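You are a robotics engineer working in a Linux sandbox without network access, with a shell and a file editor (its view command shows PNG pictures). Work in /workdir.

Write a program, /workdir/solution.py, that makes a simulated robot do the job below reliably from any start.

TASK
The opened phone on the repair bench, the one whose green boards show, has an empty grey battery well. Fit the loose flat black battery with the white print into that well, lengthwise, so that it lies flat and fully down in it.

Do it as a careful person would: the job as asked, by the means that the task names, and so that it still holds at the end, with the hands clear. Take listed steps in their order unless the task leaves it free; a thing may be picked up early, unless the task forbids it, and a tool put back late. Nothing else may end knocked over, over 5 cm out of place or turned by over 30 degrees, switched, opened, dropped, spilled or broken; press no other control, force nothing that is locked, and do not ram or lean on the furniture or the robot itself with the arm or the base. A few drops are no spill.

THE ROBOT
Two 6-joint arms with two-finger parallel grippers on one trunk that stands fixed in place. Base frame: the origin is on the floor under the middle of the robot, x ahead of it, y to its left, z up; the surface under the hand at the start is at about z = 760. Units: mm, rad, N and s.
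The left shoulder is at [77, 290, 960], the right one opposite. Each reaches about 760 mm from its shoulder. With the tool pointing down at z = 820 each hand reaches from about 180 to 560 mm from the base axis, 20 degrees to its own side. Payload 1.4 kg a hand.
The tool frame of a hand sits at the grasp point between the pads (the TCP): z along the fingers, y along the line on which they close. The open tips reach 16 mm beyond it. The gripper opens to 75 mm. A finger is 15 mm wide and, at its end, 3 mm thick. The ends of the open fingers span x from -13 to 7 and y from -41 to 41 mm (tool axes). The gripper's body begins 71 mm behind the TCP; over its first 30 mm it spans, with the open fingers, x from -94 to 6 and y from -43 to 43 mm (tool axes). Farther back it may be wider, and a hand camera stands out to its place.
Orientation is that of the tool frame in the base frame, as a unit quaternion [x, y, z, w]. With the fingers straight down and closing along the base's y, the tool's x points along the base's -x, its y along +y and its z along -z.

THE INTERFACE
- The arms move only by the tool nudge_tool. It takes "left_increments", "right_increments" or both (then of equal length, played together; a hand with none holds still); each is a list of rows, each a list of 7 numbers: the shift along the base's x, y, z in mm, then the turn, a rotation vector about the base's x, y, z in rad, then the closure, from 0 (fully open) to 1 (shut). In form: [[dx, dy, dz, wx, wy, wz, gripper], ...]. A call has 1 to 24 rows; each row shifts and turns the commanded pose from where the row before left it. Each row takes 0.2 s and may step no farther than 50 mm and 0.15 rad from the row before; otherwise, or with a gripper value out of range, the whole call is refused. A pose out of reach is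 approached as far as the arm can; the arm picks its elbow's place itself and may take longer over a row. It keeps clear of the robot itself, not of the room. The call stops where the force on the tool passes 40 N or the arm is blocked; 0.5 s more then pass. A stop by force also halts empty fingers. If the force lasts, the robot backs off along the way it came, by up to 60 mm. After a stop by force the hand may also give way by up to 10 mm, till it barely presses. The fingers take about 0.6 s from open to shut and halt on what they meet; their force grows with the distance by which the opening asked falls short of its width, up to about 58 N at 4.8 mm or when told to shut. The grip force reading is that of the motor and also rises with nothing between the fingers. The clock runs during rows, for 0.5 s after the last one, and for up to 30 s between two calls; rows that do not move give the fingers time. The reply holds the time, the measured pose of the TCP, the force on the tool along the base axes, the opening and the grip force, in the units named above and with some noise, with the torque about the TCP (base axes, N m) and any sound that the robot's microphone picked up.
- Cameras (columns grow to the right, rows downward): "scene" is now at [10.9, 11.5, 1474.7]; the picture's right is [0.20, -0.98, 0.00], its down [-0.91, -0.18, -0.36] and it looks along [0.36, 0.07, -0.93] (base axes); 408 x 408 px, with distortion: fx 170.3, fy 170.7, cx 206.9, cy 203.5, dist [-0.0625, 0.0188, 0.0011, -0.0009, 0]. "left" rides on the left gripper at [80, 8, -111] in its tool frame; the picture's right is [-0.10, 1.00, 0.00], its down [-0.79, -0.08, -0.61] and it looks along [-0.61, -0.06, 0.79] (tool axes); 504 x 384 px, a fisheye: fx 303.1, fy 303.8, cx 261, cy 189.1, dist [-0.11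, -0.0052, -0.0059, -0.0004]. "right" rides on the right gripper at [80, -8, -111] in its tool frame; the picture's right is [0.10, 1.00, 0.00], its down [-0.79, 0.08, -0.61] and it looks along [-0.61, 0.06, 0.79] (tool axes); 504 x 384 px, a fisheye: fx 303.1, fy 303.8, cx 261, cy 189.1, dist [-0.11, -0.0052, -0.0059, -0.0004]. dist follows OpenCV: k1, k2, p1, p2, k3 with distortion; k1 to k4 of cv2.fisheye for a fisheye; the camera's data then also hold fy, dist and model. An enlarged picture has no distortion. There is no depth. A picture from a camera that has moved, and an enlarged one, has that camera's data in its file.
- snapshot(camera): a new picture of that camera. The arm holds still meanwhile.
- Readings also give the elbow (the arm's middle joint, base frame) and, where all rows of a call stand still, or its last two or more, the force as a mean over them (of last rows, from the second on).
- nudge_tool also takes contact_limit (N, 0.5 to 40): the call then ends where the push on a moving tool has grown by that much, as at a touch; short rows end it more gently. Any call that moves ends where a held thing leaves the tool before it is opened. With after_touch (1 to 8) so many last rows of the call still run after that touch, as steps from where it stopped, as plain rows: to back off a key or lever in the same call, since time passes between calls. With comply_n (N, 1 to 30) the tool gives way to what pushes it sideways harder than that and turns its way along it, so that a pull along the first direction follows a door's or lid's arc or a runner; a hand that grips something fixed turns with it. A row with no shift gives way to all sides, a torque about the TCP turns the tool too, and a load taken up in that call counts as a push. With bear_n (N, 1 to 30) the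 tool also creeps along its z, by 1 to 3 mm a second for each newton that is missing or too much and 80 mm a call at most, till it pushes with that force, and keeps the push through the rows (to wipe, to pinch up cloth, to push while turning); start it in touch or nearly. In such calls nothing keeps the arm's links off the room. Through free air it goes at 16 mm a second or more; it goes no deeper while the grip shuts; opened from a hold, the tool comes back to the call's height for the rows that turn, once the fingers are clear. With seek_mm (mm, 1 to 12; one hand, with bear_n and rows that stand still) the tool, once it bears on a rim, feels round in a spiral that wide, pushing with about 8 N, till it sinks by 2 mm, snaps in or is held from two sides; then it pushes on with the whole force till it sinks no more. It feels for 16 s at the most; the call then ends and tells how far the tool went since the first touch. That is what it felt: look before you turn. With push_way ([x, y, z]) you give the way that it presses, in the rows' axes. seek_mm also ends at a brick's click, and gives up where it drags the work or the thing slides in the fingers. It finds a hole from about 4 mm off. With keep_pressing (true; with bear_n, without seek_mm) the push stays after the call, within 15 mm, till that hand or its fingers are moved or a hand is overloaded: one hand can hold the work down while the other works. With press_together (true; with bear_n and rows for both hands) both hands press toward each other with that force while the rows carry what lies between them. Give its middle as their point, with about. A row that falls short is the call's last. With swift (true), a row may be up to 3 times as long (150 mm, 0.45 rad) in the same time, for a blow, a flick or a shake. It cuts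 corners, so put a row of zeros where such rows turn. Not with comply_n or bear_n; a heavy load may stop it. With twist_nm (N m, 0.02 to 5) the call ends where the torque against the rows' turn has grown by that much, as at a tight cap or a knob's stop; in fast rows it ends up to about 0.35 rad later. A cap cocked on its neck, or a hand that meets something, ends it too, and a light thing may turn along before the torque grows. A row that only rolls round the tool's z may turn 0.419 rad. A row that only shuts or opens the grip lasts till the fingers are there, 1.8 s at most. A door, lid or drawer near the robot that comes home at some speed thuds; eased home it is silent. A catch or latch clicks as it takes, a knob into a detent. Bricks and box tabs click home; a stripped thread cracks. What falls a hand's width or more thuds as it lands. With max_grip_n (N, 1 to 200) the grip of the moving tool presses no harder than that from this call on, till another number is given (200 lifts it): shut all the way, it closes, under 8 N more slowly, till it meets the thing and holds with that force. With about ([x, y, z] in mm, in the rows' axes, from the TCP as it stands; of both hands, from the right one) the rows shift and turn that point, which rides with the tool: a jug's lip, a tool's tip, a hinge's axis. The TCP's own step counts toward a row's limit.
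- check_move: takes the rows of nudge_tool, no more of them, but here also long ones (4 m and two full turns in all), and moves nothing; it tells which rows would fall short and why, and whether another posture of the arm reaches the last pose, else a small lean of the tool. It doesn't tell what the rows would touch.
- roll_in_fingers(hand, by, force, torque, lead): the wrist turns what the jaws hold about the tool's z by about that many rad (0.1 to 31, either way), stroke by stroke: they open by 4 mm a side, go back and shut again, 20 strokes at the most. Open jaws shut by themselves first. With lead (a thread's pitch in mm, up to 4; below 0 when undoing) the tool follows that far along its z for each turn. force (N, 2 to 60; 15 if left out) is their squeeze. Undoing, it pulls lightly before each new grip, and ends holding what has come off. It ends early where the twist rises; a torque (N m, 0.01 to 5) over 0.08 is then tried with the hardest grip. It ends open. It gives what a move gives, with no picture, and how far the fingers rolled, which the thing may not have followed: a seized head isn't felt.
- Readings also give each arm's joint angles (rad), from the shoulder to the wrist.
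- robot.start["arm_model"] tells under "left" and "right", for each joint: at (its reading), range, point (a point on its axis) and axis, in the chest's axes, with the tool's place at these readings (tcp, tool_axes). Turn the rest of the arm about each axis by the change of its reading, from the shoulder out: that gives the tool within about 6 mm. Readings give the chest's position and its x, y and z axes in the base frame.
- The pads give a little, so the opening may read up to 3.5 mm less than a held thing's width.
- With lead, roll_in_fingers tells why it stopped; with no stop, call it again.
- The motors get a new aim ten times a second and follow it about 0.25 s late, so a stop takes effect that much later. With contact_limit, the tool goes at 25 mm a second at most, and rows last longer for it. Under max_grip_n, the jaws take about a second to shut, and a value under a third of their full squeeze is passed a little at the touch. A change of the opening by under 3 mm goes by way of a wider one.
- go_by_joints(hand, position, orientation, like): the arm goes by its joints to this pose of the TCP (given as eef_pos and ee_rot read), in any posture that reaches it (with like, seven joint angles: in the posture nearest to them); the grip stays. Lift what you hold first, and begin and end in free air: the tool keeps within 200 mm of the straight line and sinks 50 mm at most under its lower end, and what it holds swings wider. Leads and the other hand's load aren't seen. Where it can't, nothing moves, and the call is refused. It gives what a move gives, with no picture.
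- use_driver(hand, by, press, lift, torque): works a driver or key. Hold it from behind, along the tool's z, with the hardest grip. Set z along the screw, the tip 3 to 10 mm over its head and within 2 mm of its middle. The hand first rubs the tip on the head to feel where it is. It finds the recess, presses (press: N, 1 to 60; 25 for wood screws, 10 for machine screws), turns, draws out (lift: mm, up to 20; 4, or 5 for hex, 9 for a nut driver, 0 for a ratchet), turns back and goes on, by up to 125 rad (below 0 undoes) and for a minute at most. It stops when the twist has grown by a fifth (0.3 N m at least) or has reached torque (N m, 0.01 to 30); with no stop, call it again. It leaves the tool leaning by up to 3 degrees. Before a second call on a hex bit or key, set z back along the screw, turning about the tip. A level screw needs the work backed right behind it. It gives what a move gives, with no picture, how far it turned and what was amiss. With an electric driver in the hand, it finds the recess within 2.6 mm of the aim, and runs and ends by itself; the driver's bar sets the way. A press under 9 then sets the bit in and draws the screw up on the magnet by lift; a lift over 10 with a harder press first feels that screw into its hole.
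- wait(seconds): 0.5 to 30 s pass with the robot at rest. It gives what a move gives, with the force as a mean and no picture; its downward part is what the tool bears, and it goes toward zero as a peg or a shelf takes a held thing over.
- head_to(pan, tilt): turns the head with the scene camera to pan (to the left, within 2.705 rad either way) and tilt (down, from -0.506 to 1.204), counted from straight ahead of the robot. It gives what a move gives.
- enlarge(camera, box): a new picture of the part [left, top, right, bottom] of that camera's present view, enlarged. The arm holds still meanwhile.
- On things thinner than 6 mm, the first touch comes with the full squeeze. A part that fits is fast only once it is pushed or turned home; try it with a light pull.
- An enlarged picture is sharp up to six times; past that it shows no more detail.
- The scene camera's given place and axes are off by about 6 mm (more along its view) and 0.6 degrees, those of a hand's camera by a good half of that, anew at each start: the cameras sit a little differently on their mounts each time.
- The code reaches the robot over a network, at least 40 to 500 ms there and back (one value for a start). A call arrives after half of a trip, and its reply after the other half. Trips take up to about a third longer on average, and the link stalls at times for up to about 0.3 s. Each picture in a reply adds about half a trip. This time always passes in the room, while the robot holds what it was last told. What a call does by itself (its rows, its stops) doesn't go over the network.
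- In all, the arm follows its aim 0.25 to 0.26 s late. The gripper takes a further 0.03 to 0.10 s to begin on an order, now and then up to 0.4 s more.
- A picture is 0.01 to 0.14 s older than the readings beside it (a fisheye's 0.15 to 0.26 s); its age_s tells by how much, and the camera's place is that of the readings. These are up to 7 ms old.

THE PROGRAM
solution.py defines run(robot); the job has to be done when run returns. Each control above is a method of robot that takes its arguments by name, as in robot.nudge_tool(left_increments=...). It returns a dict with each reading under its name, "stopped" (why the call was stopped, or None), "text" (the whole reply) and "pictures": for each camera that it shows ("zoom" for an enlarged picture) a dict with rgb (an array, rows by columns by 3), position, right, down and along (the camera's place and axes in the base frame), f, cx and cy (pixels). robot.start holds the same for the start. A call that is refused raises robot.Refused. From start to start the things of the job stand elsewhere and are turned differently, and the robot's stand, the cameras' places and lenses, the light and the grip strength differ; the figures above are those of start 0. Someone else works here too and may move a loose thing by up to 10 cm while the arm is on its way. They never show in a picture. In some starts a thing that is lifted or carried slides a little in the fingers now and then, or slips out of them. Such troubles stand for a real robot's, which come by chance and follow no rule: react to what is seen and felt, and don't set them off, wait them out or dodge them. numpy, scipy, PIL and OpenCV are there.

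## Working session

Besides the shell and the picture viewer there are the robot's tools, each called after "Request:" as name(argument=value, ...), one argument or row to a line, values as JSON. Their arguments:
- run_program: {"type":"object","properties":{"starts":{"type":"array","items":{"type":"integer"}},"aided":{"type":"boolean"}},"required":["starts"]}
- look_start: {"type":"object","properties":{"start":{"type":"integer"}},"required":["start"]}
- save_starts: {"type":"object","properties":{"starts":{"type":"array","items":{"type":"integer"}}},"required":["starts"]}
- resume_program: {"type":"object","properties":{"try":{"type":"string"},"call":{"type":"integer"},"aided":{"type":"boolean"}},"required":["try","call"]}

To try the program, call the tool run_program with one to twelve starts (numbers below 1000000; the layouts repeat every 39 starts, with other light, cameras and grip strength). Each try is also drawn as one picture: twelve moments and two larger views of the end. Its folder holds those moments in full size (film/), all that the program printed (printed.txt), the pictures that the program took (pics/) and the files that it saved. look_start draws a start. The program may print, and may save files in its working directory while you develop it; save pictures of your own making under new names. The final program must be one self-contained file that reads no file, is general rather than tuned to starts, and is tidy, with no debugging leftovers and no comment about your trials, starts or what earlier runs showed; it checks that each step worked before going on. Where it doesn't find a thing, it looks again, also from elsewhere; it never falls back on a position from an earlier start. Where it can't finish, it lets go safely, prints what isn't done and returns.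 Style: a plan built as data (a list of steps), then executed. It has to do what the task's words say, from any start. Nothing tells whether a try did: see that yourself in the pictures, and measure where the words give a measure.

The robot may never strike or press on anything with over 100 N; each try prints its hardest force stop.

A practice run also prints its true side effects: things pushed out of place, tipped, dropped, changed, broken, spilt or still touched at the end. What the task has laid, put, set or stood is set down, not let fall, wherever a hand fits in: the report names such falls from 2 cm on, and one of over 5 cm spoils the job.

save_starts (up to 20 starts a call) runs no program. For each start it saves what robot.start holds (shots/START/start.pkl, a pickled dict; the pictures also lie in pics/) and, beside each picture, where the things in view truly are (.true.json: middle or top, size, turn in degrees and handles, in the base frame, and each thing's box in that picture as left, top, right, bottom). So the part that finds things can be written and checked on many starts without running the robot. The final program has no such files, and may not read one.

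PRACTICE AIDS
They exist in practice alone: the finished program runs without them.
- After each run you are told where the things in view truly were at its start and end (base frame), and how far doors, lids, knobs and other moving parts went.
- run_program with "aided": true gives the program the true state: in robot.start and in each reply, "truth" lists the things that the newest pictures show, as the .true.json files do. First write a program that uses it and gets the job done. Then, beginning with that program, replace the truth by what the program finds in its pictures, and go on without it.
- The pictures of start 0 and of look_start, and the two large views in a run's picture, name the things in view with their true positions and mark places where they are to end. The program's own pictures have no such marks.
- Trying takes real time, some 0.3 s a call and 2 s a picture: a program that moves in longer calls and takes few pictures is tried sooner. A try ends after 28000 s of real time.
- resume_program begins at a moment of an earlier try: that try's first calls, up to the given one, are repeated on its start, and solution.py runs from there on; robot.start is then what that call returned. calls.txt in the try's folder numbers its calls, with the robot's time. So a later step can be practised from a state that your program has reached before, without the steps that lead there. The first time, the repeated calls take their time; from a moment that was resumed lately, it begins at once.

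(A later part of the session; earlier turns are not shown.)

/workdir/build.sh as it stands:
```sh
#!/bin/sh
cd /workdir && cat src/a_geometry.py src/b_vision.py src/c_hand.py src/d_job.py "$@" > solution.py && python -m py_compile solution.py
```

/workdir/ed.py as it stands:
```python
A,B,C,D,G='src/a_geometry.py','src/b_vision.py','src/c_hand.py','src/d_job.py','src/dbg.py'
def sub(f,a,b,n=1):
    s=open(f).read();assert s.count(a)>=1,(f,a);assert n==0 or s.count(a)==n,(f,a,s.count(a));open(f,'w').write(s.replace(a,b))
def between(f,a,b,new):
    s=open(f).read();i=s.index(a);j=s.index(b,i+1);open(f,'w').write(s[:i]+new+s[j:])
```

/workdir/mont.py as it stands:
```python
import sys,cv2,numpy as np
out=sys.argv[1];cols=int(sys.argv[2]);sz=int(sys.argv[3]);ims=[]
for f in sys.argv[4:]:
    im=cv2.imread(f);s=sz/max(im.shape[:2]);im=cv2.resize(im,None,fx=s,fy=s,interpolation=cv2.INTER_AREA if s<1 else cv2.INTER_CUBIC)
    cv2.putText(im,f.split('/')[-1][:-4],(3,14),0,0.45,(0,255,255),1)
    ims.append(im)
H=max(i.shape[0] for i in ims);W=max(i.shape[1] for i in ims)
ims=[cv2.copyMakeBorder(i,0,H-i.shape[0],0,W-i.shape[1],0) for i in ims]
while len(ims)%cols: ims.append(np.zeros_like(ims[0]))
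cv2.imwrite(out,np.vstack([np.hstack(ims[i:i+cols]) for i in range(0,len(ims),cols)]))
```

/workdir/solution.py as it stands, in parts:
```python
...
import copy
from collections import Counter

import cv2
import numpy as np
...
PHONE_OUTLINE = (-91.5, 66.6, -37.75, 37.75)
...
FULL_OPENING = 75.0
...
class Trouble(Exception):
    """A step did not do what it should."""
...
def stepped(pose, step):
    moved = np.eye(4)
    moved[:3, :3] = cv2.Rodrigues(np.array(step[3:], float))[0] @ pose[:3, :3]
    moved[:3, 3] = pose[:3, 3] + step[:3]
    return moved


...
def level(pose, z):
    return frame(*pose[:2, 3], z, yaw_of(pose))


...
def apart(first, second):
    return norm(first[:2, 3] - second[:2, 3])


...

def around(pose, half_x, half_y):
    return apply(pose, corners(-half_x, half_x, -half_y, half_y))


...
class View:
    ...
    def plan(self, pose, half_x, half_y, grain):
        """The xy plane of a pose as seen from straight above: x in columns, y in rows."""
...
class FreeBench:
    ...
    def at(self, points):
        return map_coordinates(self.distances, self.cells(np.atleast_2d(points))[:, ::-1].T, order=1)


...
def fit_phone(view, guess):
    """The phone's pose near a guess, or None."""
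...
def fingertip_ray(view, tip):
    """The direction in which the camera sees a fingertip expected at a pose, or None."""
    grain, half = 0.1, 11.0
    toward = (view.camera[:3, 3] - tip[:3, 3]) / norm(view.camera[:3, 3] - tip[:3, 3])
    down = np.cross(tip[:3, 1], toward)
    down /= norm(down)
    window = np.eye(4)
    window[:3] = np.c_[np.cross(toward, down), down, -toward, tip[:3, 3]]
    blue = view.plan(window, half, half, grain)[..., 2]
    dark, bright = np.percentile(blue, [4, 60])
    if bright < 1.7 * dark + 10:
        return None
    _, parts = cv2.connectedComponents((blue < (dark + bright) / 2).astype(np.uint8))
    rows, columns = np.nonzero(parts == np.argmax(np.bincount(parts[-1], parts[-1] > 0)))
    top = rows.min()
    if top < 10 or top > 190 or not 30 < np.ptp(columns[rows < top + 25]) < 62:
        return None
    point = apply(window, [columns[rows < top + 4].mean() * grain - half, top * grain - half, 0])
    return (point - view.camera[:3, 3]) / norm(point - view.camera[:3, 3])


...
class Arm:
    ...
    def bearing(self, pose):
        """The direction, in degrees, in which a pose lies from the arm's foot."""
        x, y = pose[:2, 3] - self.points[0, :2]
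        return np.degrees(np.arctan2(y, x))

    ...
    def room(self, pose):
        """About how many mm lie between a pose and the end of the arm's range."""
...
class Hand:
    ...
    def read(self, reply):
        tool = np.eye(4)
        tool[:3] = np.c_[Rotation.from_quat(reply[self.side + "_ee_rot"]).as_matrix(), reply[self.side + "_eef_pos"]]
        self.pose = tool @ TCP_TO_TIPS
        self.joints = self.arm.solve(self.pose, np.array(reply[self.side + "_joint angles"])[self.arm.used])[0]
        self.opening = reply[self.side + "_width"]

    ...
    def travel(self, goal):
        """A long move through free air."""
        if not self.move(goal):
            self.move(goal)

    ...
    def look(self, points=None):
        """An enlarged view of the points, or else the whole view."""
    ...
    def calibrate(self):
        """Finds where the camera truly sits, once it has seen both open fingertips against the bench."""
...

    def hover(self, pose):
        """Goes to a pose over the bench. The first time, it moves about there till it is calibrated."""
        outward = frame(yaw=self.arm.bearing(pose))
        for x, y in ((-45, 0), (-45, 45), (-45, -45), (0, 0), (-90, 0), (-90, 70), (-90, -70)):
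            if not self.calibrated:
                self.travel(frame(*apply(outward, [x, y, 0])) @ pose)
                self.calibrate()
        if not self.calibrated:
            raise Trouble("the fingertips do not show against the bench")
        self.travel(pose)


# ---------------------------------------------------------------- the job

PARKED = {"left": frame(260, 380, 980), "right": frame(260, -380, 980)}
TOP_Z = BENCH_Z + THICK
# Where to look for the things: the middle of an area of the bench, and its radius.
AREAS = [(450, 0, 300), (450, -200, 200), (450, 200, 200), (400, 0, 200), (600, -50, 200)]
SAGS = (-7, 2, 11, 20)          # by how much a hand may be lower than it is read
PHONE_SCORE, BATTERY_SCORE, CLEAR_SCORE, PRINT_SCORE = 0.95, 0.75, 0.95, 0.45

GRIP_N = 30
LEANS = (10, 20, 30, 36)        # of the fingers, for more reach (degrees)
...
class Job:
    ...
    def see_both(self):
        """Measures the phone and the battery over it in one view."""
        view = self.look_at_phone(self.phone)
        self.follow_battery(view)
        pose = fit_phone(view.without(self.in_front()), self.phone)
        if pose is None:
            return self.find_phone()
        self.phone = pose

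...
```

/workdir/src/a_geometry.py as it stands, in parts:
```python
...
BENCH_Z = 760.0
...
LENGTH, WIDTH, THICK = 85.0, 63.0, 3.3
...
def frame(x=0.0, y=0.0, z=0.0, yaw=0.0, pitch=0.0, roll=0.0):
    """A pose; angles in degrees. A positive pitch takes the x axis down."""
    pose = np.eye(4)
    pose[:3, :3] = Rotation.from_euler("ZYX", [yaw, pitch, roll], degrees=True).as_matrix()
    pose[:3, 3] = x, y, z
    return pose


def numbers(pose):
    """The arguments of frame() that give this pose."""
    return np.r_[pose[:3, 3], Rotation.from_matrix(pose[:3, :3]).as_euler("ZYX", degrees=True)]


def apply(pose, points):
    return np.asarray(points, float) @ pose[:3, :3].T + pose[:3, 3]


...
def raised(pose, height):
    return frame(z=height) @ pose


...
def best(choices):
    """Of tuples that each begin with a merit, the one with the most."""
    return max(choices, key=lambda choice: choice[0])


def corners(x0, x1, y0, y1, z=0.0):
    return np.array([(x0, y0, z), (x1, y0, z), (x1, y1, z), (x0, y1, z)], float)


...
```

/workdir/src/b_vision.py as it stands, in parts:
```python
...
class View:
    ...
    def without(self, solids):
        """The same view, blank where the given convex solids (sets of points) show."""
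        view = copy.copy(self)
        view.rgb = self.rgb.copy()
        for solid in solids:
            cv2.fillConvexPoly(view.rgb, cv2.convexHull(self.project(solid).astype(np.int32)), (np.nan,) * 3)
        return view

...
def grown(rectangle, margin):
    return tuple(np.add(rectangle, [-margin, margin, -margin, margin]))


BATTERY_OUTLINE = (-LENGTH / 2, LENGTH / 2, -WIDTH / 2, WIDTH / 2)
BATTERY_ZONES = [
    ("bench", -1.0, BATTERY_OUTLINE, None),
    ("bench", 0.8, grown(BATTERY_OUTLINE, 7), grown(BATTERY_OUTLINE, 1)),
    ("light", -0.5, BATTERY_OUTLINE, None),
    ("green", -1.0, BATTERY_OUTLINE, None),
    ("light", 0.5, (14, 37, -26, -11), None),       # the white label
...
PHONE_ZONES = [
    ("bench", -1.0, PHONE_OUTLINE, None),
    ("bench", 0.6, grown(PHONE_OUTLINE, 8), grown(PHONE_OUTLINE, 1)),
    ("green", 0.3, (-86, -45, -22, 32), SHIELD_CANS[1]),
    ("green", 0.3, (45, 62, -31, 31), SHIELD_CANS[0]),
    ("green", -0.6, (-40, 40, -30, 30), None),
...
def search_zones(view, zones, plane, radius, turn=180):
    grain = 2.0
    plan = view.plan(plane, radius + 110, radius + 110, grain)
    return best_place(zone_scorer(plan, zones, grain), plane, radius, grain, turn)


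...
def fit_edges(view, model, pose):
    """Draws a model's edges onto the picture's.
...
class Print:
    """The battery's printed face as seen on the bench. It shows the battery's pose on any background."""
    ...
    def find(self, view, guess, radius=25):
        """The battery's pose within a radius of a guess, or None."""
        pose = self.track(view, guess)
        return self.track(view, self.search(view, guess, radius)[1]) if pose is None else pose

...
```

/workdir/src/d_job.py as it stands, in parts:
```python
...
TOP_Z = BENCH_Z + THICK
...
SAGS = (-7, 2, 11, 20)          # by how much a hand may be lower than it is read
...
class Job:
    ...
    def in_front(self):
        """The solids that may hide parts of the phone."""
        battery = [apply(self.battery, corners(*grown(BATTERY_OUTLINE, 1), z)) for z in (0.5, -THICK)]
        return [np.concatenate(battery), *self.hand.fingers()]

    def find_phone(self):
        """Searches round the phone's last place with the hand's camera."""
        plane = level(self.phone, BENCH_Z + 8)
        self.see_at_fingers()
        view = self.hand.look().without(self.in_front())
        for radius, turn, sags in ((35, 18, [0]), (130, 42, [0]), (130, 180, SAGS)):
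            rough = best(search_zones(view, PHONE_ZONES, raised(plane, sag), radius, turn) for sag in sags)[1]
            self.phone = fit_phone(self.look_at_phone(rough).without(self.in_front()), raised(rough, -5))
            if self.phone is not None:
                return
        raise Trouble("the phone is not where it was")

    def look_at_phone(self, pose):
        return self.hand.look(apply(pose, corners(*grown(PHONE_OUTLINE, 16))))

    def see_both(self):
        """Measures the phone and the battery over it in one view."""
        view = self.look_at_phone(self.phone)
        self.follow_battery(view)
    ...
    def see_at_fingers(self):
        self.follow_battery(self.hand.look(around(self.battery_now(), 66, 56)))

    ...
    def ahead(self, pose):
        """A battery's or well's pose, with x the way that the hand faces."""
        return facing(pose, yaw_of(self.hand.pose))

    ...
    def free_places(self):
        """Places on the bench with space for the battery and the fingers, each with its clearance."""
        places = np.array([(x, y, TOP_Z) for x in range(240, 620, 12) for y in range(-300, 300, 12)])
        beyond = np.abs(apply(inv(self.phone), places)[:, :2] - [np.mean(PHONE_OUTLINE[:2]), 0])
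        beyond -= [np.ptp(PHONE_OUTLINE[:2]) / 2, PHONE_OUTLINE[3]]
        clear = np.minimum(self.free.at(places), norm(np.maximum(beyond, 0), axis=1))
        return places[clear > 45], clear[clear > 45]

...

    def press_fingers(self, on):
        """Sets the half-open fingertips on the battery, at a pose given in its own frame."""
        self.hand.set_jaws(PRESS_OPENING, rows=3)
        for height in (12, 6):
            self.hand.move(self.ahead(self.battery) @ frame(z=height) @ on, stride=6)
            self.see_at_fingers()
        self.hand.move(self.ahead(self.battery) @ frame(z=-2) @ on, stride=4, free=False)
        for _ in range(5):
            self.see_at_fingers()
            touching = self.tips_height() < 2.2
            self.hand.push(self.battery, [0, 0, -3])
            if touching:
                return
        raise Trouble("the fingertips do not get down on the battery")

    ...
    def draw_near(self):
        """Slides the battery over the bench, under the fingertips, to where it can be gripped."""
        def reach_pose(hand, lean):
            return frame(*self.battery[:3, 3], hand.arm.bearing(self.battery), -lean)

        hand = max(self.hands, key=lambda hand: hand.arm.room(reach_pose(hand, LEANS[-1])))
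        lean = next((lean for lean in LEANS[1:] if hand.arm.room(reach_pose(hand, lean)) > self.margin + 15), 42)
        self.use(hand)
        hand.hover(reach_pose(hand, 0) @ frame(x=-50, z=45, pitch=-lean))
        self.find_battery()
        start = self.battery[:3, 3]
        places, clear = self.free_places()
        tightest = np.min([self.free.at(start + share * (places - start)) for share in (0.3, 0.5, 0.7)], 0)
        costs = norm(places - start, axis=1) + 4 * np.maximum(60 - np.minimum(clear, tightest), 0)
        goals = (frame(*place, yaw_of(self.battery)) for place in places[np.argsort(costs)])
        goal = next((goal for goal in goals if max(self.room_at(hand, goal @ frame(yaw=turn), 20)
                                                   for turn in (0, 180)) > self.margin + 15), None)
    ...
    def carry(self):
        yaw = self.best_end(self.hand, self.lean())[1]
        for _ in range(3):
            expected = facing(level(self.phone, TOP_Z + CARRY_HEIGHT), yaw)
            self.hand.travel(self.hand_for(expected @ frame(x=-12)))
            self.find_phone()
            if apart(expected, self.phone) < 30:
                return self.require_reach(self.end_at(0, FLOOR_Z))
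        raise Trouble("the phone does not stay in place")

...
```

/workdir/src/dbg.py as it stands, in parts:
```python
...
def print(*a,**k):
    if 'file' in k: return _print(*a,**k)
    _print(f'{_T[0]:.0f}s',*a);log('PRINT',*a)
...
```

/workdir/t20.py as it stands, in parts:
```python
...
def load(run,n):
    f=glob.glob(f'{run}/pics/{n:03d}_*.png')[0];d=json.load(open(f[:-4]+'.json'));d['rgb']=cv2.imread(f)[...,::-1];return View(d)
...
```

```bash
cd /workdir; cp solution.py /workdir/v/solution_033.py; ls runs/033_start392/pics/*.png | xargs -n1 basename | tr '\n' ' '; echo; cut -c1-60 runs/033_start392/calls.txt | head -30; cd runs/033_start392/pics; python /workdir/mont.py /tmp/m.png 5 300 $(ls *_zoom.png *_right.png *_left.png | sort | sed -n 3,27p)
```

```text
000_left.png 000_right.png 000_scene.png 005_scene.png 006_zoom.png 010_zoom.png 013_zoom.png 017_zoom.png 022_right.png 025_zoom.png 028_right.png 031_zoom.png 036_scene.png 037_zoom.png 041_zoom.png 044_zoom.png 048_zoom.png 052_zoom.png 056_zoom.png 059_zoom.png 063_zoom.png 068_left.png 070_zoom.png 074_zoom.png 077_zoom.png 081_zoom.png 085_zoom.png 088_zoom.png 092_zoom.png 096_zoom.png 100_left.png 103_zoom.png 106_zoom.png 110_zoom.png 113_zoom.png 117_zoom.png 120_zoom.png 124_zoom.png 127_zoom.png 132_left.png 134_zoom.png 138_zoom.png 142_zoom.png 146_zoom.png 149_zoom.png 152_zoom.png 156_zoom.png 159_zoom.png 164_left.png 166_zoom.png 169_zoom.png 173_zoom.png 176_zoom.png 179_zoom.png 183_left.png 185_zoom.png 188_zoom.png 192_zoom.png 195_zoom.png 198_zoom.png 203_zoom.png 206_zoom.png 208_left.png 210_zoom.png 214_zoom.png 217_zoom.png 220_zoom.png 222_zoom.png 226_zoom.png 229_zoom.png 234_zoom.png 238_zoom.png 
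1 3.1 s nudge_tool
2 6.2 s nudge_tool
3 7.6 s head_to
4 8.1 s snapshot
5 8.8 s enlarge
6 17.1 s nudge_tool
7 18.5 s wait
8 18.9 s enlarge
9 20.6 s nudge_tool
10 22.0 s wait
11 22.4 s enlarge
12 24.6 s nudge_tool
13 26.0 s wait
14 26.5 s enlarge
15 28.4 s nudge_tool
16 29.9 s wait
17 31.2 s wait
18 31.8 s snapshot
19 35.0 s wait
20 35.4 s enlarge
21 37.3 s nudge_tool
22 38.8 s wait
23 39.2 s snapshot
24 42.6 s wait
25 43.0 s enlarge
26 44.8 s nudge_tool
27 49.5 s nudge_tool
28 50.9 s head_to
29 51.4 s snapshot
30 52.0 s enlarge
```

View /tmp/m.png

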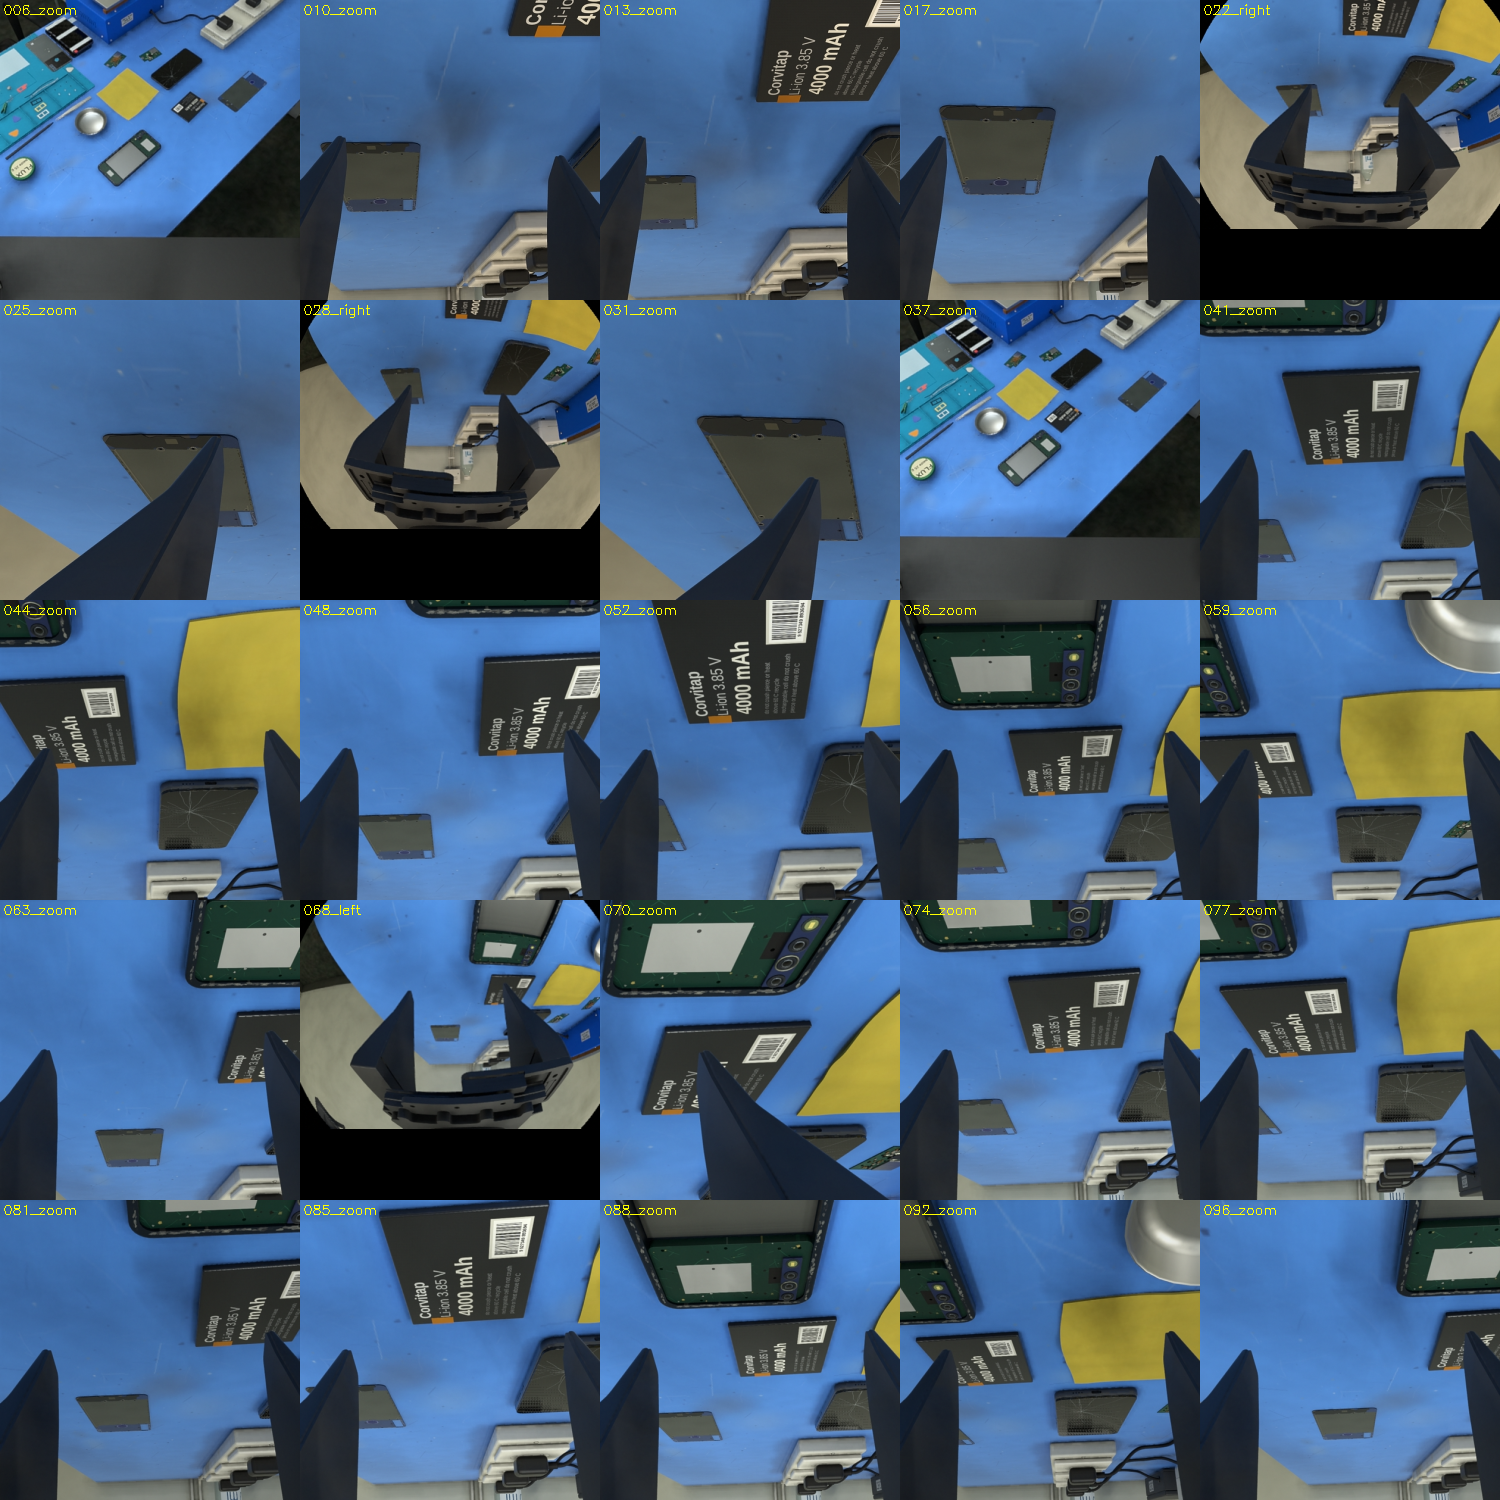

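```bash
cd /workdir; ls runs/033_start391/pics/*.png | xargs -n1 basename | tr '\n' ' '| sed 's/.png//g'; echo; cd runs/033_start391/pics; python /workdir/mont.py /tmp/m.png 7 220 $(ls *_zoom.png *_right.png *_left.png | sort | sed -n 3,58p)
```

```text
000_left 000_right 000_scene 005_scene 006_zoom 010_zoom 013_zoom 017_zoom 020_left 023_zoom 026_zoom 031_left 034_zoom 038_left 040_zoom 044_zoom 047_zoom 051_zoom 054_zoom 058_zoom 061_zoom 066_zoom 070_zoom 074_zoom 076_left 078_zoom 081_zoom 083_zoom 099_left 102_zoom 106_scene 107_zoom 111_left 113_zoom 117_zoom 120_zoom 123_zoom 127_zoom 130_zoom 133_zoom 138_zoom 141_zoom 145_zoom 147_left 149_zoom 151_zoom 154_zoom 168_left 171_zoom 174_scene 175_zoom 178_left 181_zoom 184_zoom 187_zoom 190_zoom 194_zoom 197_zoom 200_zoom 205_zoom 208_zoom 211_zoom 213_left 215_zoom 220_zoom 223_zoom 226_zoom 228_zoom 232_zoom 235_zoom 240_zoom 244_zoom 
```

View /tmp/m.png

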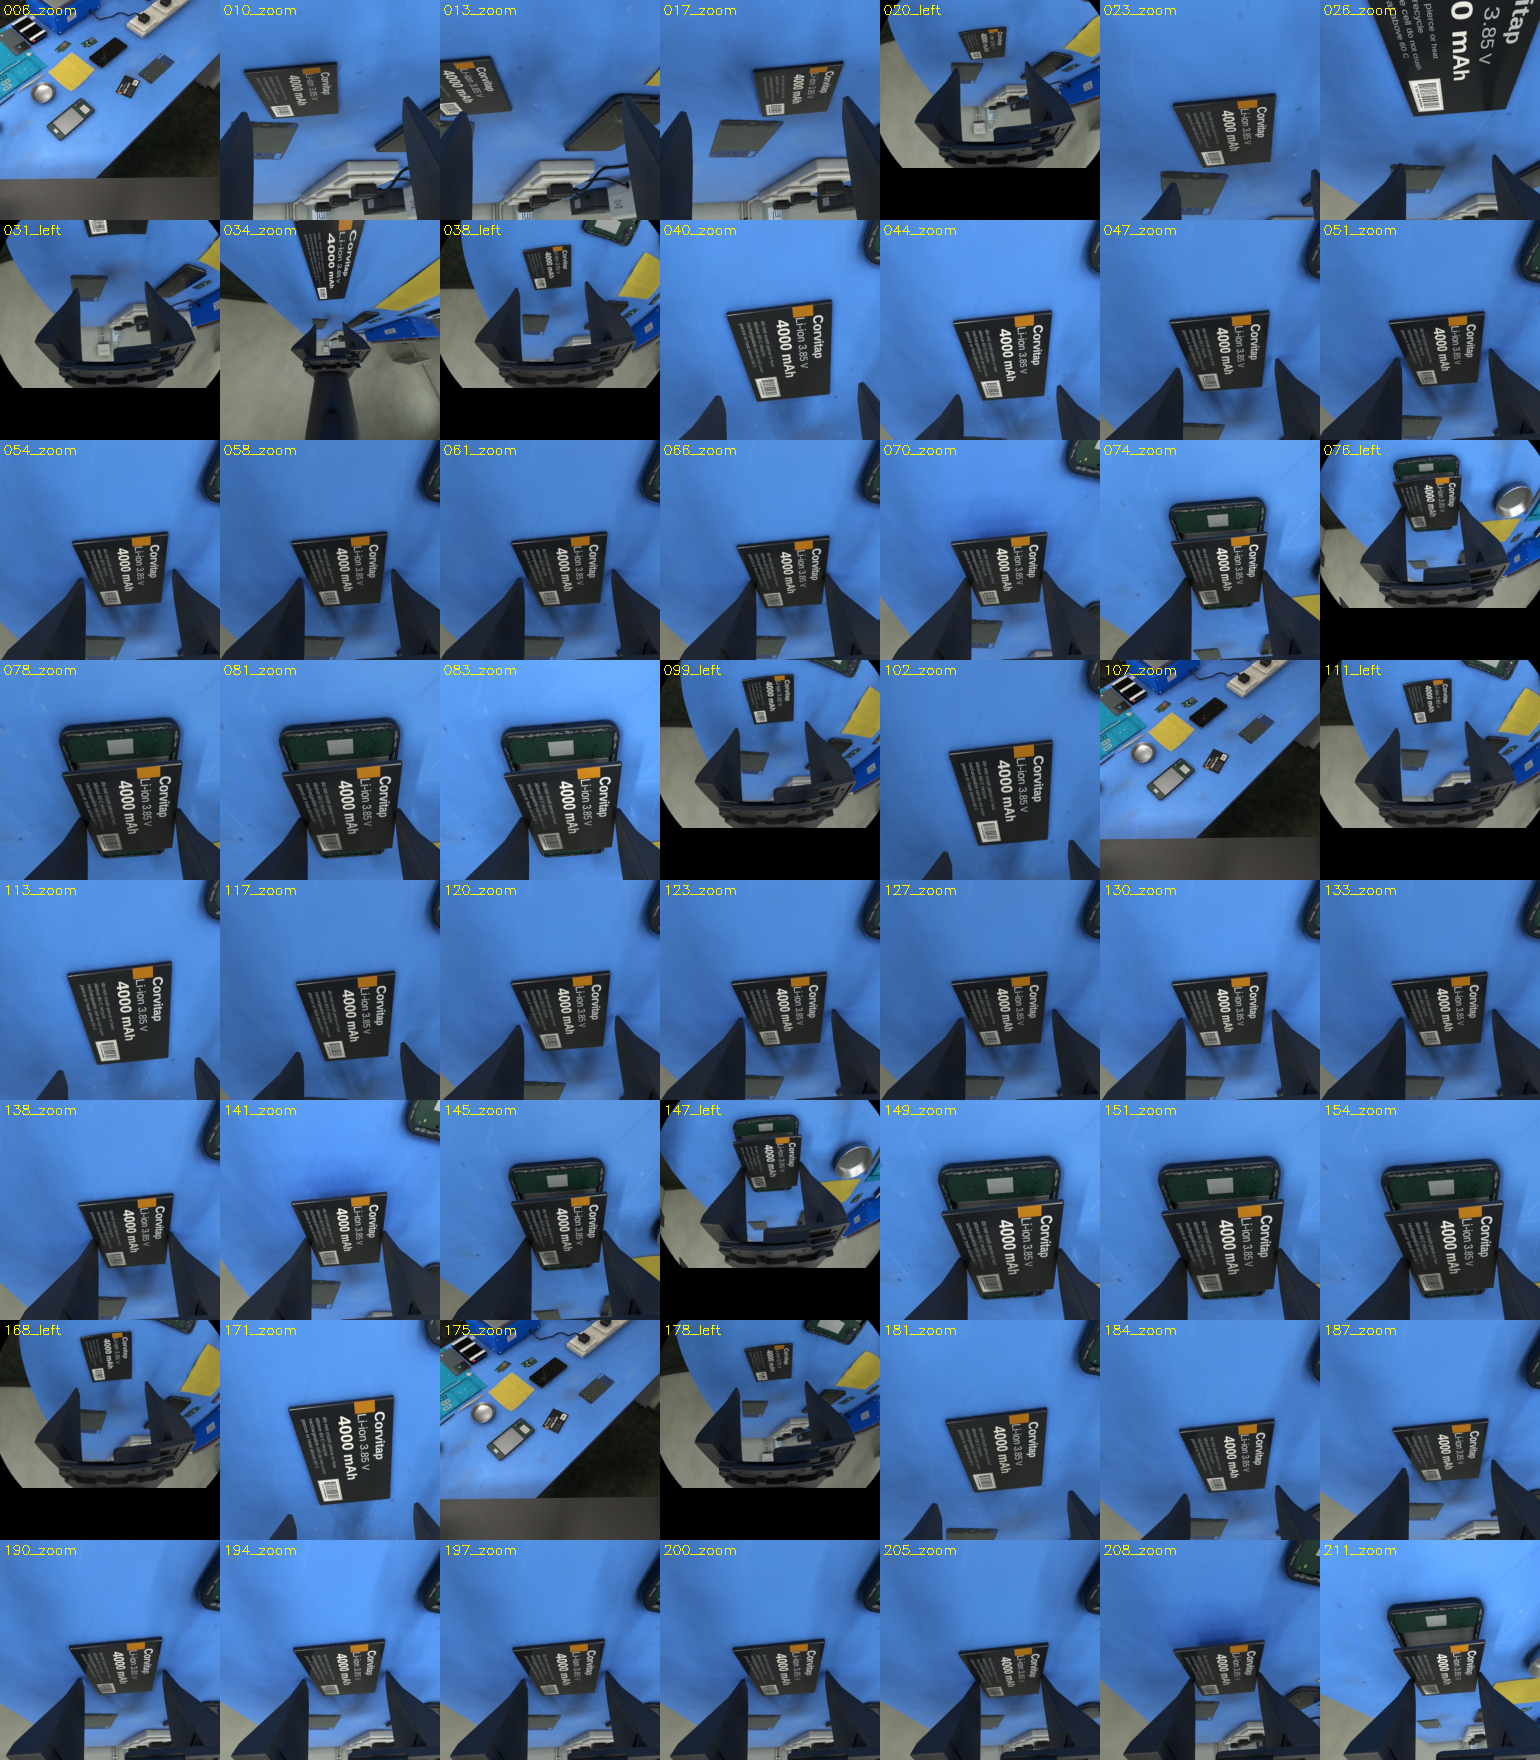

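```bash
cd /workdir; cat > t25.py <<'E'
from t20 import *
run='runs/033_start391'
v=load(run,40);g=search_zones(load(run,38),BATTERY_ZONES,frame(490,-40,TOP_Z+10),130)[1]
p,sh,_=fit_edges(v,battery_edges,g);print(numbers(p),sh);P=Print(v,p)
def solid(b): return np.concatenate([apply(b,corners(*grown(BATTERY_OUTLINE,1),z)) for z in (0.5,-THICK)])
v66=load(run,66);b=P.find(v66,p);hold=inv(v66.camera)@b
for raw,zs in ((76,(78,81,83)),(147,(149,151,154)),(213,(215,))):
    v=load(run,zs[0]);b=P.find(v,v.camera@hold,40);print('battery',numbers(b))
    w=load(run,raw).without([solid(b)])
    for z,(radius,turn,sags) in zip(zs,((35,18,[0]),(130,42,[0]),(130,180,SAGS))):
        s,rough=best(search_zones(w,PHONE_ZONES,frame(373,136,BENCH_Z+8+sag,135),radius,turn) for sag in sags)
        print(' rough',round(s,2),numbers(rough))
        v=load(run,z).without([solid(b)])
        for x,yaw in ((0,0),(0,5),(0,-5),(6,0),(-6,0)):
            pose,shares,share=fit_edges(v,phone_edges,raised(rough,-5)@frame(x,yaw=yaw))
            print('    ',numbers(pose),shares,round(share,2))
E
python t25.py
```

```text
[442.18 -26.92 765.34 -29.49   0.64  -1.59] [1. 1. 1. 1.]
battery [356.13 151.32 800.25 -43.48   0.53  -0.37]
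 rough 0.91 [367.34 136.   768.   135.     0.     0.  ]
     [368.09 134.31 760.16 134.    -0.19   1.41] [0.08 0.1  1.   1.   0.   1.   1.   1.   1.   0.   0.   0.   0.  ] 1.0
     [368.09 134.31 760.16 134.    -0.19   1.41] [0.08 0.1  1.   1.   0.   1.   1.   1.   1.   0.   0.   0.   0.  ] 1.0
     [368.09 134.31 760.16 134.    -0.18   1.41] [0.08 0.1  1.   1.   0.   1.   1.   1.   1.   0.   0.   0.   0.  ] 1.0
     [368.09 134.31 760.16 134.    -0.19   1.41] [0.08 0.1  1.   1.   0.   1.   1.   1.   1.   0.   0.   0.   0.  ] 1.0
     [368.09 134.31 760.16 134.    -0.18   1.41] [0.08 0.1  1.   1.   0.   1.   1.   1.   1.   0.   0.   0.   0.  ] 1.0
 rough 0.91 [367.34 136.   768.   135.     0.     0.  ]
     [368.07 134.32 760.16 134.04  -0.18   1.38] [0.08 0.1  1.   1.   0.   1.   1.   1.   1.   0.   0.   0.   0.  ] 1.0
     [368.07 134.32 760.16 134.03  -0.18   1.39] [0.08 0.1  1.   1.   0.   1.   1.   1.   1.   0.   0.   0.   0.  ] 1.0
     [368.07 134.32 760.16 134.03  -0.18   1.39] [0.08 0.1  1.   1.   0.   1.   1.   1.   1.   0.   0.   0.   0.  ] 1.0
     [368.07 134.32 760.16 134.03  -0.18   1.38] [0.08 0.1  1.   1.   0.   1.   1.   1.   1.   0.   0.   0.   0.  ] 1.0
     [368.07 134.32 760.16 134.04  -0.18   1.38] [0.08 0.1  1.   1.   0.   1.   1.   1.   1.   0.   0.   0.   0.  ] 1.0
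 rough 0.89 [365.93 137.41 770.   133.5    0.     0.  ]
     [368.2  134.31 760.1  134.13  -0.18   1.4 ] [0.08 0.1  1.   1.   0.   1.   1.   1.   1.   0.   0.   0.   0.  ] 1.0
     [368.2  134.31 760.1  134.12  -0.18   1.4 ] [0.08 0.1  1.   1.   0.   1.   1.   1.   1.   0.   0.   0.   0.  ] 1.0
     [368.2  134.31 760.1  134.13  -0.18   1.4 ] [0.08 0.1  1.   1.   0.   1.   1.   1.   1.   0.   0.   0.   0.  ] 1.0
     [368.2  134.31 760.1  134.12  -0.18   1.4 ] [0.08 0.1  1.   1.   0.   1.   1.   1.   1.   0.   0.   0.   0.  ] 1.0
     [368.2  134.31 760.1  134.13  -0.18   1.39] [0.08 0.1  1.   1.   0.   1.   1.   1.   1.   0.   0.   0.   0.  ] 1.0
battery [356.56 151.78 800.68 -43.47   0.65  -0.49]
 rough 0.92 [367.34 136.   768.   135.     0.     0.  ]
     [368.25 134.3  760.   134.09  -0.17   1.4 ] [0.08 0.1  1.   1.   0.   1.   1.   1.   1.   0.   0.   0.   0.  ] 1.0
     [368.25 134.3  760.   134.09  -0.17   1.39] [0.08 0.1  1.   1.   0.   1.   1.   1.   1.   0.   0.   0.   0.  ] 1.0
     [368.25 134.3  760.   134.09  -0.17   1.4 ] [0.08 0.1  1.   1.   0.   1.   1.   1.   1.   0.   0.   0.   0.  ] 1.0
     [368.25 134.3  760.   134.09  -0.17   1.39] [0.08 0.1  1.   1.   0.   1.   1.   1.   1.   0.   0.   0.   0.  ] 1.0
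     [368.25 134.3  760.   134.09  -0.17   1.4 ] [0.08 0.1  1.   1.   0.   1.   1.   1.   1.   0.   0.   0.   0.  ] 1.0
 rough 0.93 [367.34 136.   768.   135.     0.     0.  ]
     [368.24 134.27 760.05 134.02  -0.18   1.47] [0.08 0.1  1.   1.   0.   1.   1.   1.   1.   0.   0.   0.   0.  ] 1.0
     [368.24 134.27 760.05 134.02  -0.18   1.47] [0.08 0.1  1.   1.   0.   1.   1.   1.   1.   0.   0.   0.   0.  ] 1.0
     [368.24 134.27 760.05 134.03  -0.18   1.47] [0.08 0.1  1.   1.   0.   1.   1.   1.   1.   0.   0.   0.   0.  ] 1.0
     [368.24 134.27 760.05 134.02  -0.18   1.47] [0.08 0.1  1.   1.   0.   1.   1.   1.   1.   0.   0.   0.   0.  ] 1.0
     [368.24 134.27 760.05 134.02  -0.18   1.47] [0.08 0.1  1.   1.   0.   1.   1.   1.   1.   0.   0.   0.   0.  ] 1.0
 rough 0.91 [365.93 137.41 770.   133.5    0.     0.  ]
     [368.31 134.24 760.04 134.09  -0.17   1.42] [0.08 0.1  1.   1.   0.   1.   1.   1.   1.   0.   0.   0.   0.  ] 1.0
     [368.31 134.24 760.04 134.09  -0.17   1.42] [0.08 0.1  1.   1.   0.   1.   1.   1.   1.   0.   0.   0.   0.  ] 1.0
     [368.31 134.24 760.04 134.09  -0.17   1.42] [0.08 0.1  1.   1.   0.   1.   1.   1.   1.   0.   0.   0.   0.  ] 1.0
     [368.31 134.24 760.04 134.09  -0.17   1.42] [0.08 0.1  1.   1.   0.   1.   1.   1.   1.   0.   0.   0.   0.  ] 1.0
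     [368.31 134.24 760.04 134.09  -0.17   1.42] [0.08 0.1  1.   1.   0.   1.   1.   1.   1.   0.   0.   0.   0.  ] 1.0
battery [357.58 151.54 798.58 -43.4    0.55  -0.12]
 rough 0.77 [371.59 143.07 768.   142.5    0.     0.  ]
     [370.22 141.75 761.44 143.53  -1.85  -8.23] [0.1  0.03 0.   1.   0.   0.   0.75 0.   0.92 0.   0.   0.   0.  ] 0.52
     [369.65 143.26 762.27 143.53  -2.63  -8.21] [0.05 0.03 0.   1.   0.   0.   0.75 0.   0.92 0.   0.   0.   0.  ] 0.47
     [370.1  141.65 761.45 143.04  -1.93  -7.79] [0.1  0.03 0.   1.   0.   0.   0.75 0.   0.92 0.   0.   0.   0.  ] 0.51
     [369.36 143.68 762.51 143.16  -2.98  -7.81] [0.05 0.03 0.   1.   0.   0.   0.83 0.   0.92 0.   0.   0.   0.  ] 0.48
     [370.43 142.7  761.78 143.43  -2.09  -8.26] [0.1  0.03 0.   1.   0.   0.   0.83 0.   0.92 0.   0.   0.   0.  ] 0.51
```

```bash
cd /workdir; cp -r src v/src_033; cat > e.py <<'E'
from ed import *
s=open(C).read(); i=s.index('    def hover(self, pose):'); open(C,'w').write(s[:i]+'''    def behind_tips(self, pose):
        """The places on the bench against which the camera sees the open fingertips, from a pose."""
        eye = (pose @ self.mount)[:3, 3]
        rays = apply(pose, [(0, side * FULL_OPENING / 2, 0) for side in (-1, 1)]) - eye
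        return eye + rays * (BENCH_Z - eye[2]) / rays[:, 2:]
''')
sub(A,'''def around(pose''','''def outside(pose, rectangle, points):
    """How far points lie outside a rectangle in a pose's xy plane."""
    local = apply(inv(pose), points)[:, :2]
    low, high = np.reshape(rectangle, (2, 2)).T
    return norm(local - np.clip(local, low, high), axis=1)


def around(pose''')
sub(D,'''        beyond = np.abs(apply(inv(self.phone), places)[:, :2] - [np.mean(PHONE_OUTLINE[:2]), 0])
        beyond -= [np.ptp(PHONE_OUTLINE[:2]) / 2, PHONE_OUTLINE[3]]
        clear = np.minimum(self.free.at(places), norm(np.maximum(beyond, 0), axis=1))
''','''        clear = np.minimum(self.free.at(places), outside(self.phone, PHONE_OUTLINE, places))
''')
sub(D,'''    def press_fingers(self, on):''','''    def hover(self, pose):
        """Takes the hand to a pose over the bench. The first time, it calibrates on the way, over bare bench."""
        hand = self.hand

        def merit(stop):
            spots = hand.behind_tips(stop)
            clear = np.minimum(self.free.at(spots), outside(self.battery, BATTERY_OUTLINE, spots))
            return min(clear.min(), 35) - 0.1 * apart(stop, pose)

        outward = frame(*pose[:2, 3], BENCH_Z + 60, hand.arm.bearing(pose))
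        stops = [outward @ frame(x, y) for x in range(-240, 1, 40) for y in range(-160, 161, 40)]
        stops = (stop for stop in sorted(stops, key=merit, reverse=True) if hand.arm.room(stop) > 10)
        for stop in islice(stops, 0 if hand.calibrated else 10):
            hand.travel(stop)
            hand.calibrate()
            if hand.calibrated:
                break
        if not hand.calibrated:
            raise Trouble("the fingertips do not show against the bench")
        hand.travel(pose)

    def press_fingers(self, on):''')
sub(D,'hand.hover(','self.hover(',3)
sub(A,'from collections import Counter\n','from collections import Counter\nfrom itertools import islice\n')
between(D,'    def find_phone(self):','    def look_at_phone','''    def find_phone(self):
        """Searches round the phone's last place with the hand's camera, then from farther ahead."""
        plane = level(self.phone, BENCH_Z + 8)
        for second_look in (False, True):
            if second_look:
                self.hand.travel(stepped(self.hand.pose, np.r_[22 * level(self.hand.pose, 0)[:3, 0], 0, 0, 0]))
            self.see_at_fingers()
            view = self.hand.look().without(self.in_front())
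            for radius, turn, sags in ((35, 18, [0]), (130, 42, [0]), (130, 180, SAGS)):
                rough = best(search_zones(view, PHONE_ZONES, raised(plane, sag), radius, turn) for sag in sags)[1]
                pose = fit_phone(self.look_at_phone(rough).without(self.in_front()), raised(rough, -5))
                if pose is not None:
                    self.phone = pose
                    return
        self.phone = None
        raise Trouble("the phone is not where it was")

''')
sub(D,'expected @ frame(x=-12)','expected @ frame(x=-5)')
sub(B,'''    blue = view.plan(window, half, half, grain)[..., 2]
    dark, bright = np.percentile(blue, [4, 60])''','''    light = view.plan(window, half, half, grain).max(-1)
    dark, bright = np.percentile(light, [4, 60])''')
sub(B,'(blue < (dark + bright) / 2)','(light < (dark + bright) / 2)')
E
python e.py; ./build.sh; awk 'length>120' solution.py; grep -n "def lower_end" -A22 src/d_job.py | head -5
```

```text
435:    def lower_end(self):
436-        self.hand.move(self.end_at(7, 19), stride=8)
437-        self.see_both()
438-        drift = 0.0
439-        for _ in range(5):
```

```bash
cd /workdir; cat > e.py <<'E'
from ed import *
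sub(D,'''    def find_phone(self):
        """Searches round the phone's last place with the hand's camera, then from farther ahead."""
        plane = level(self.phone, BENCH_Z + 8)
        for second_look in (False, True):
''','''    def find_phone(self, hand_free=True):
        """Searches round the phone's last place with the hand's camera; a free hand also from farther ahead."""
        plane = level(self.phone, BENCH_Z + 8)
        for second_look in (False, True) if hand_free else (False,):
''')
sub(D,'            return self.find_phone()\n','            return self.find_phone(hand_free=False)\n')
E
python e.py; ./build.sh; awk 'length>120' solution.py; ./build.sh src/dbg.py
```

```text
(no output)
```

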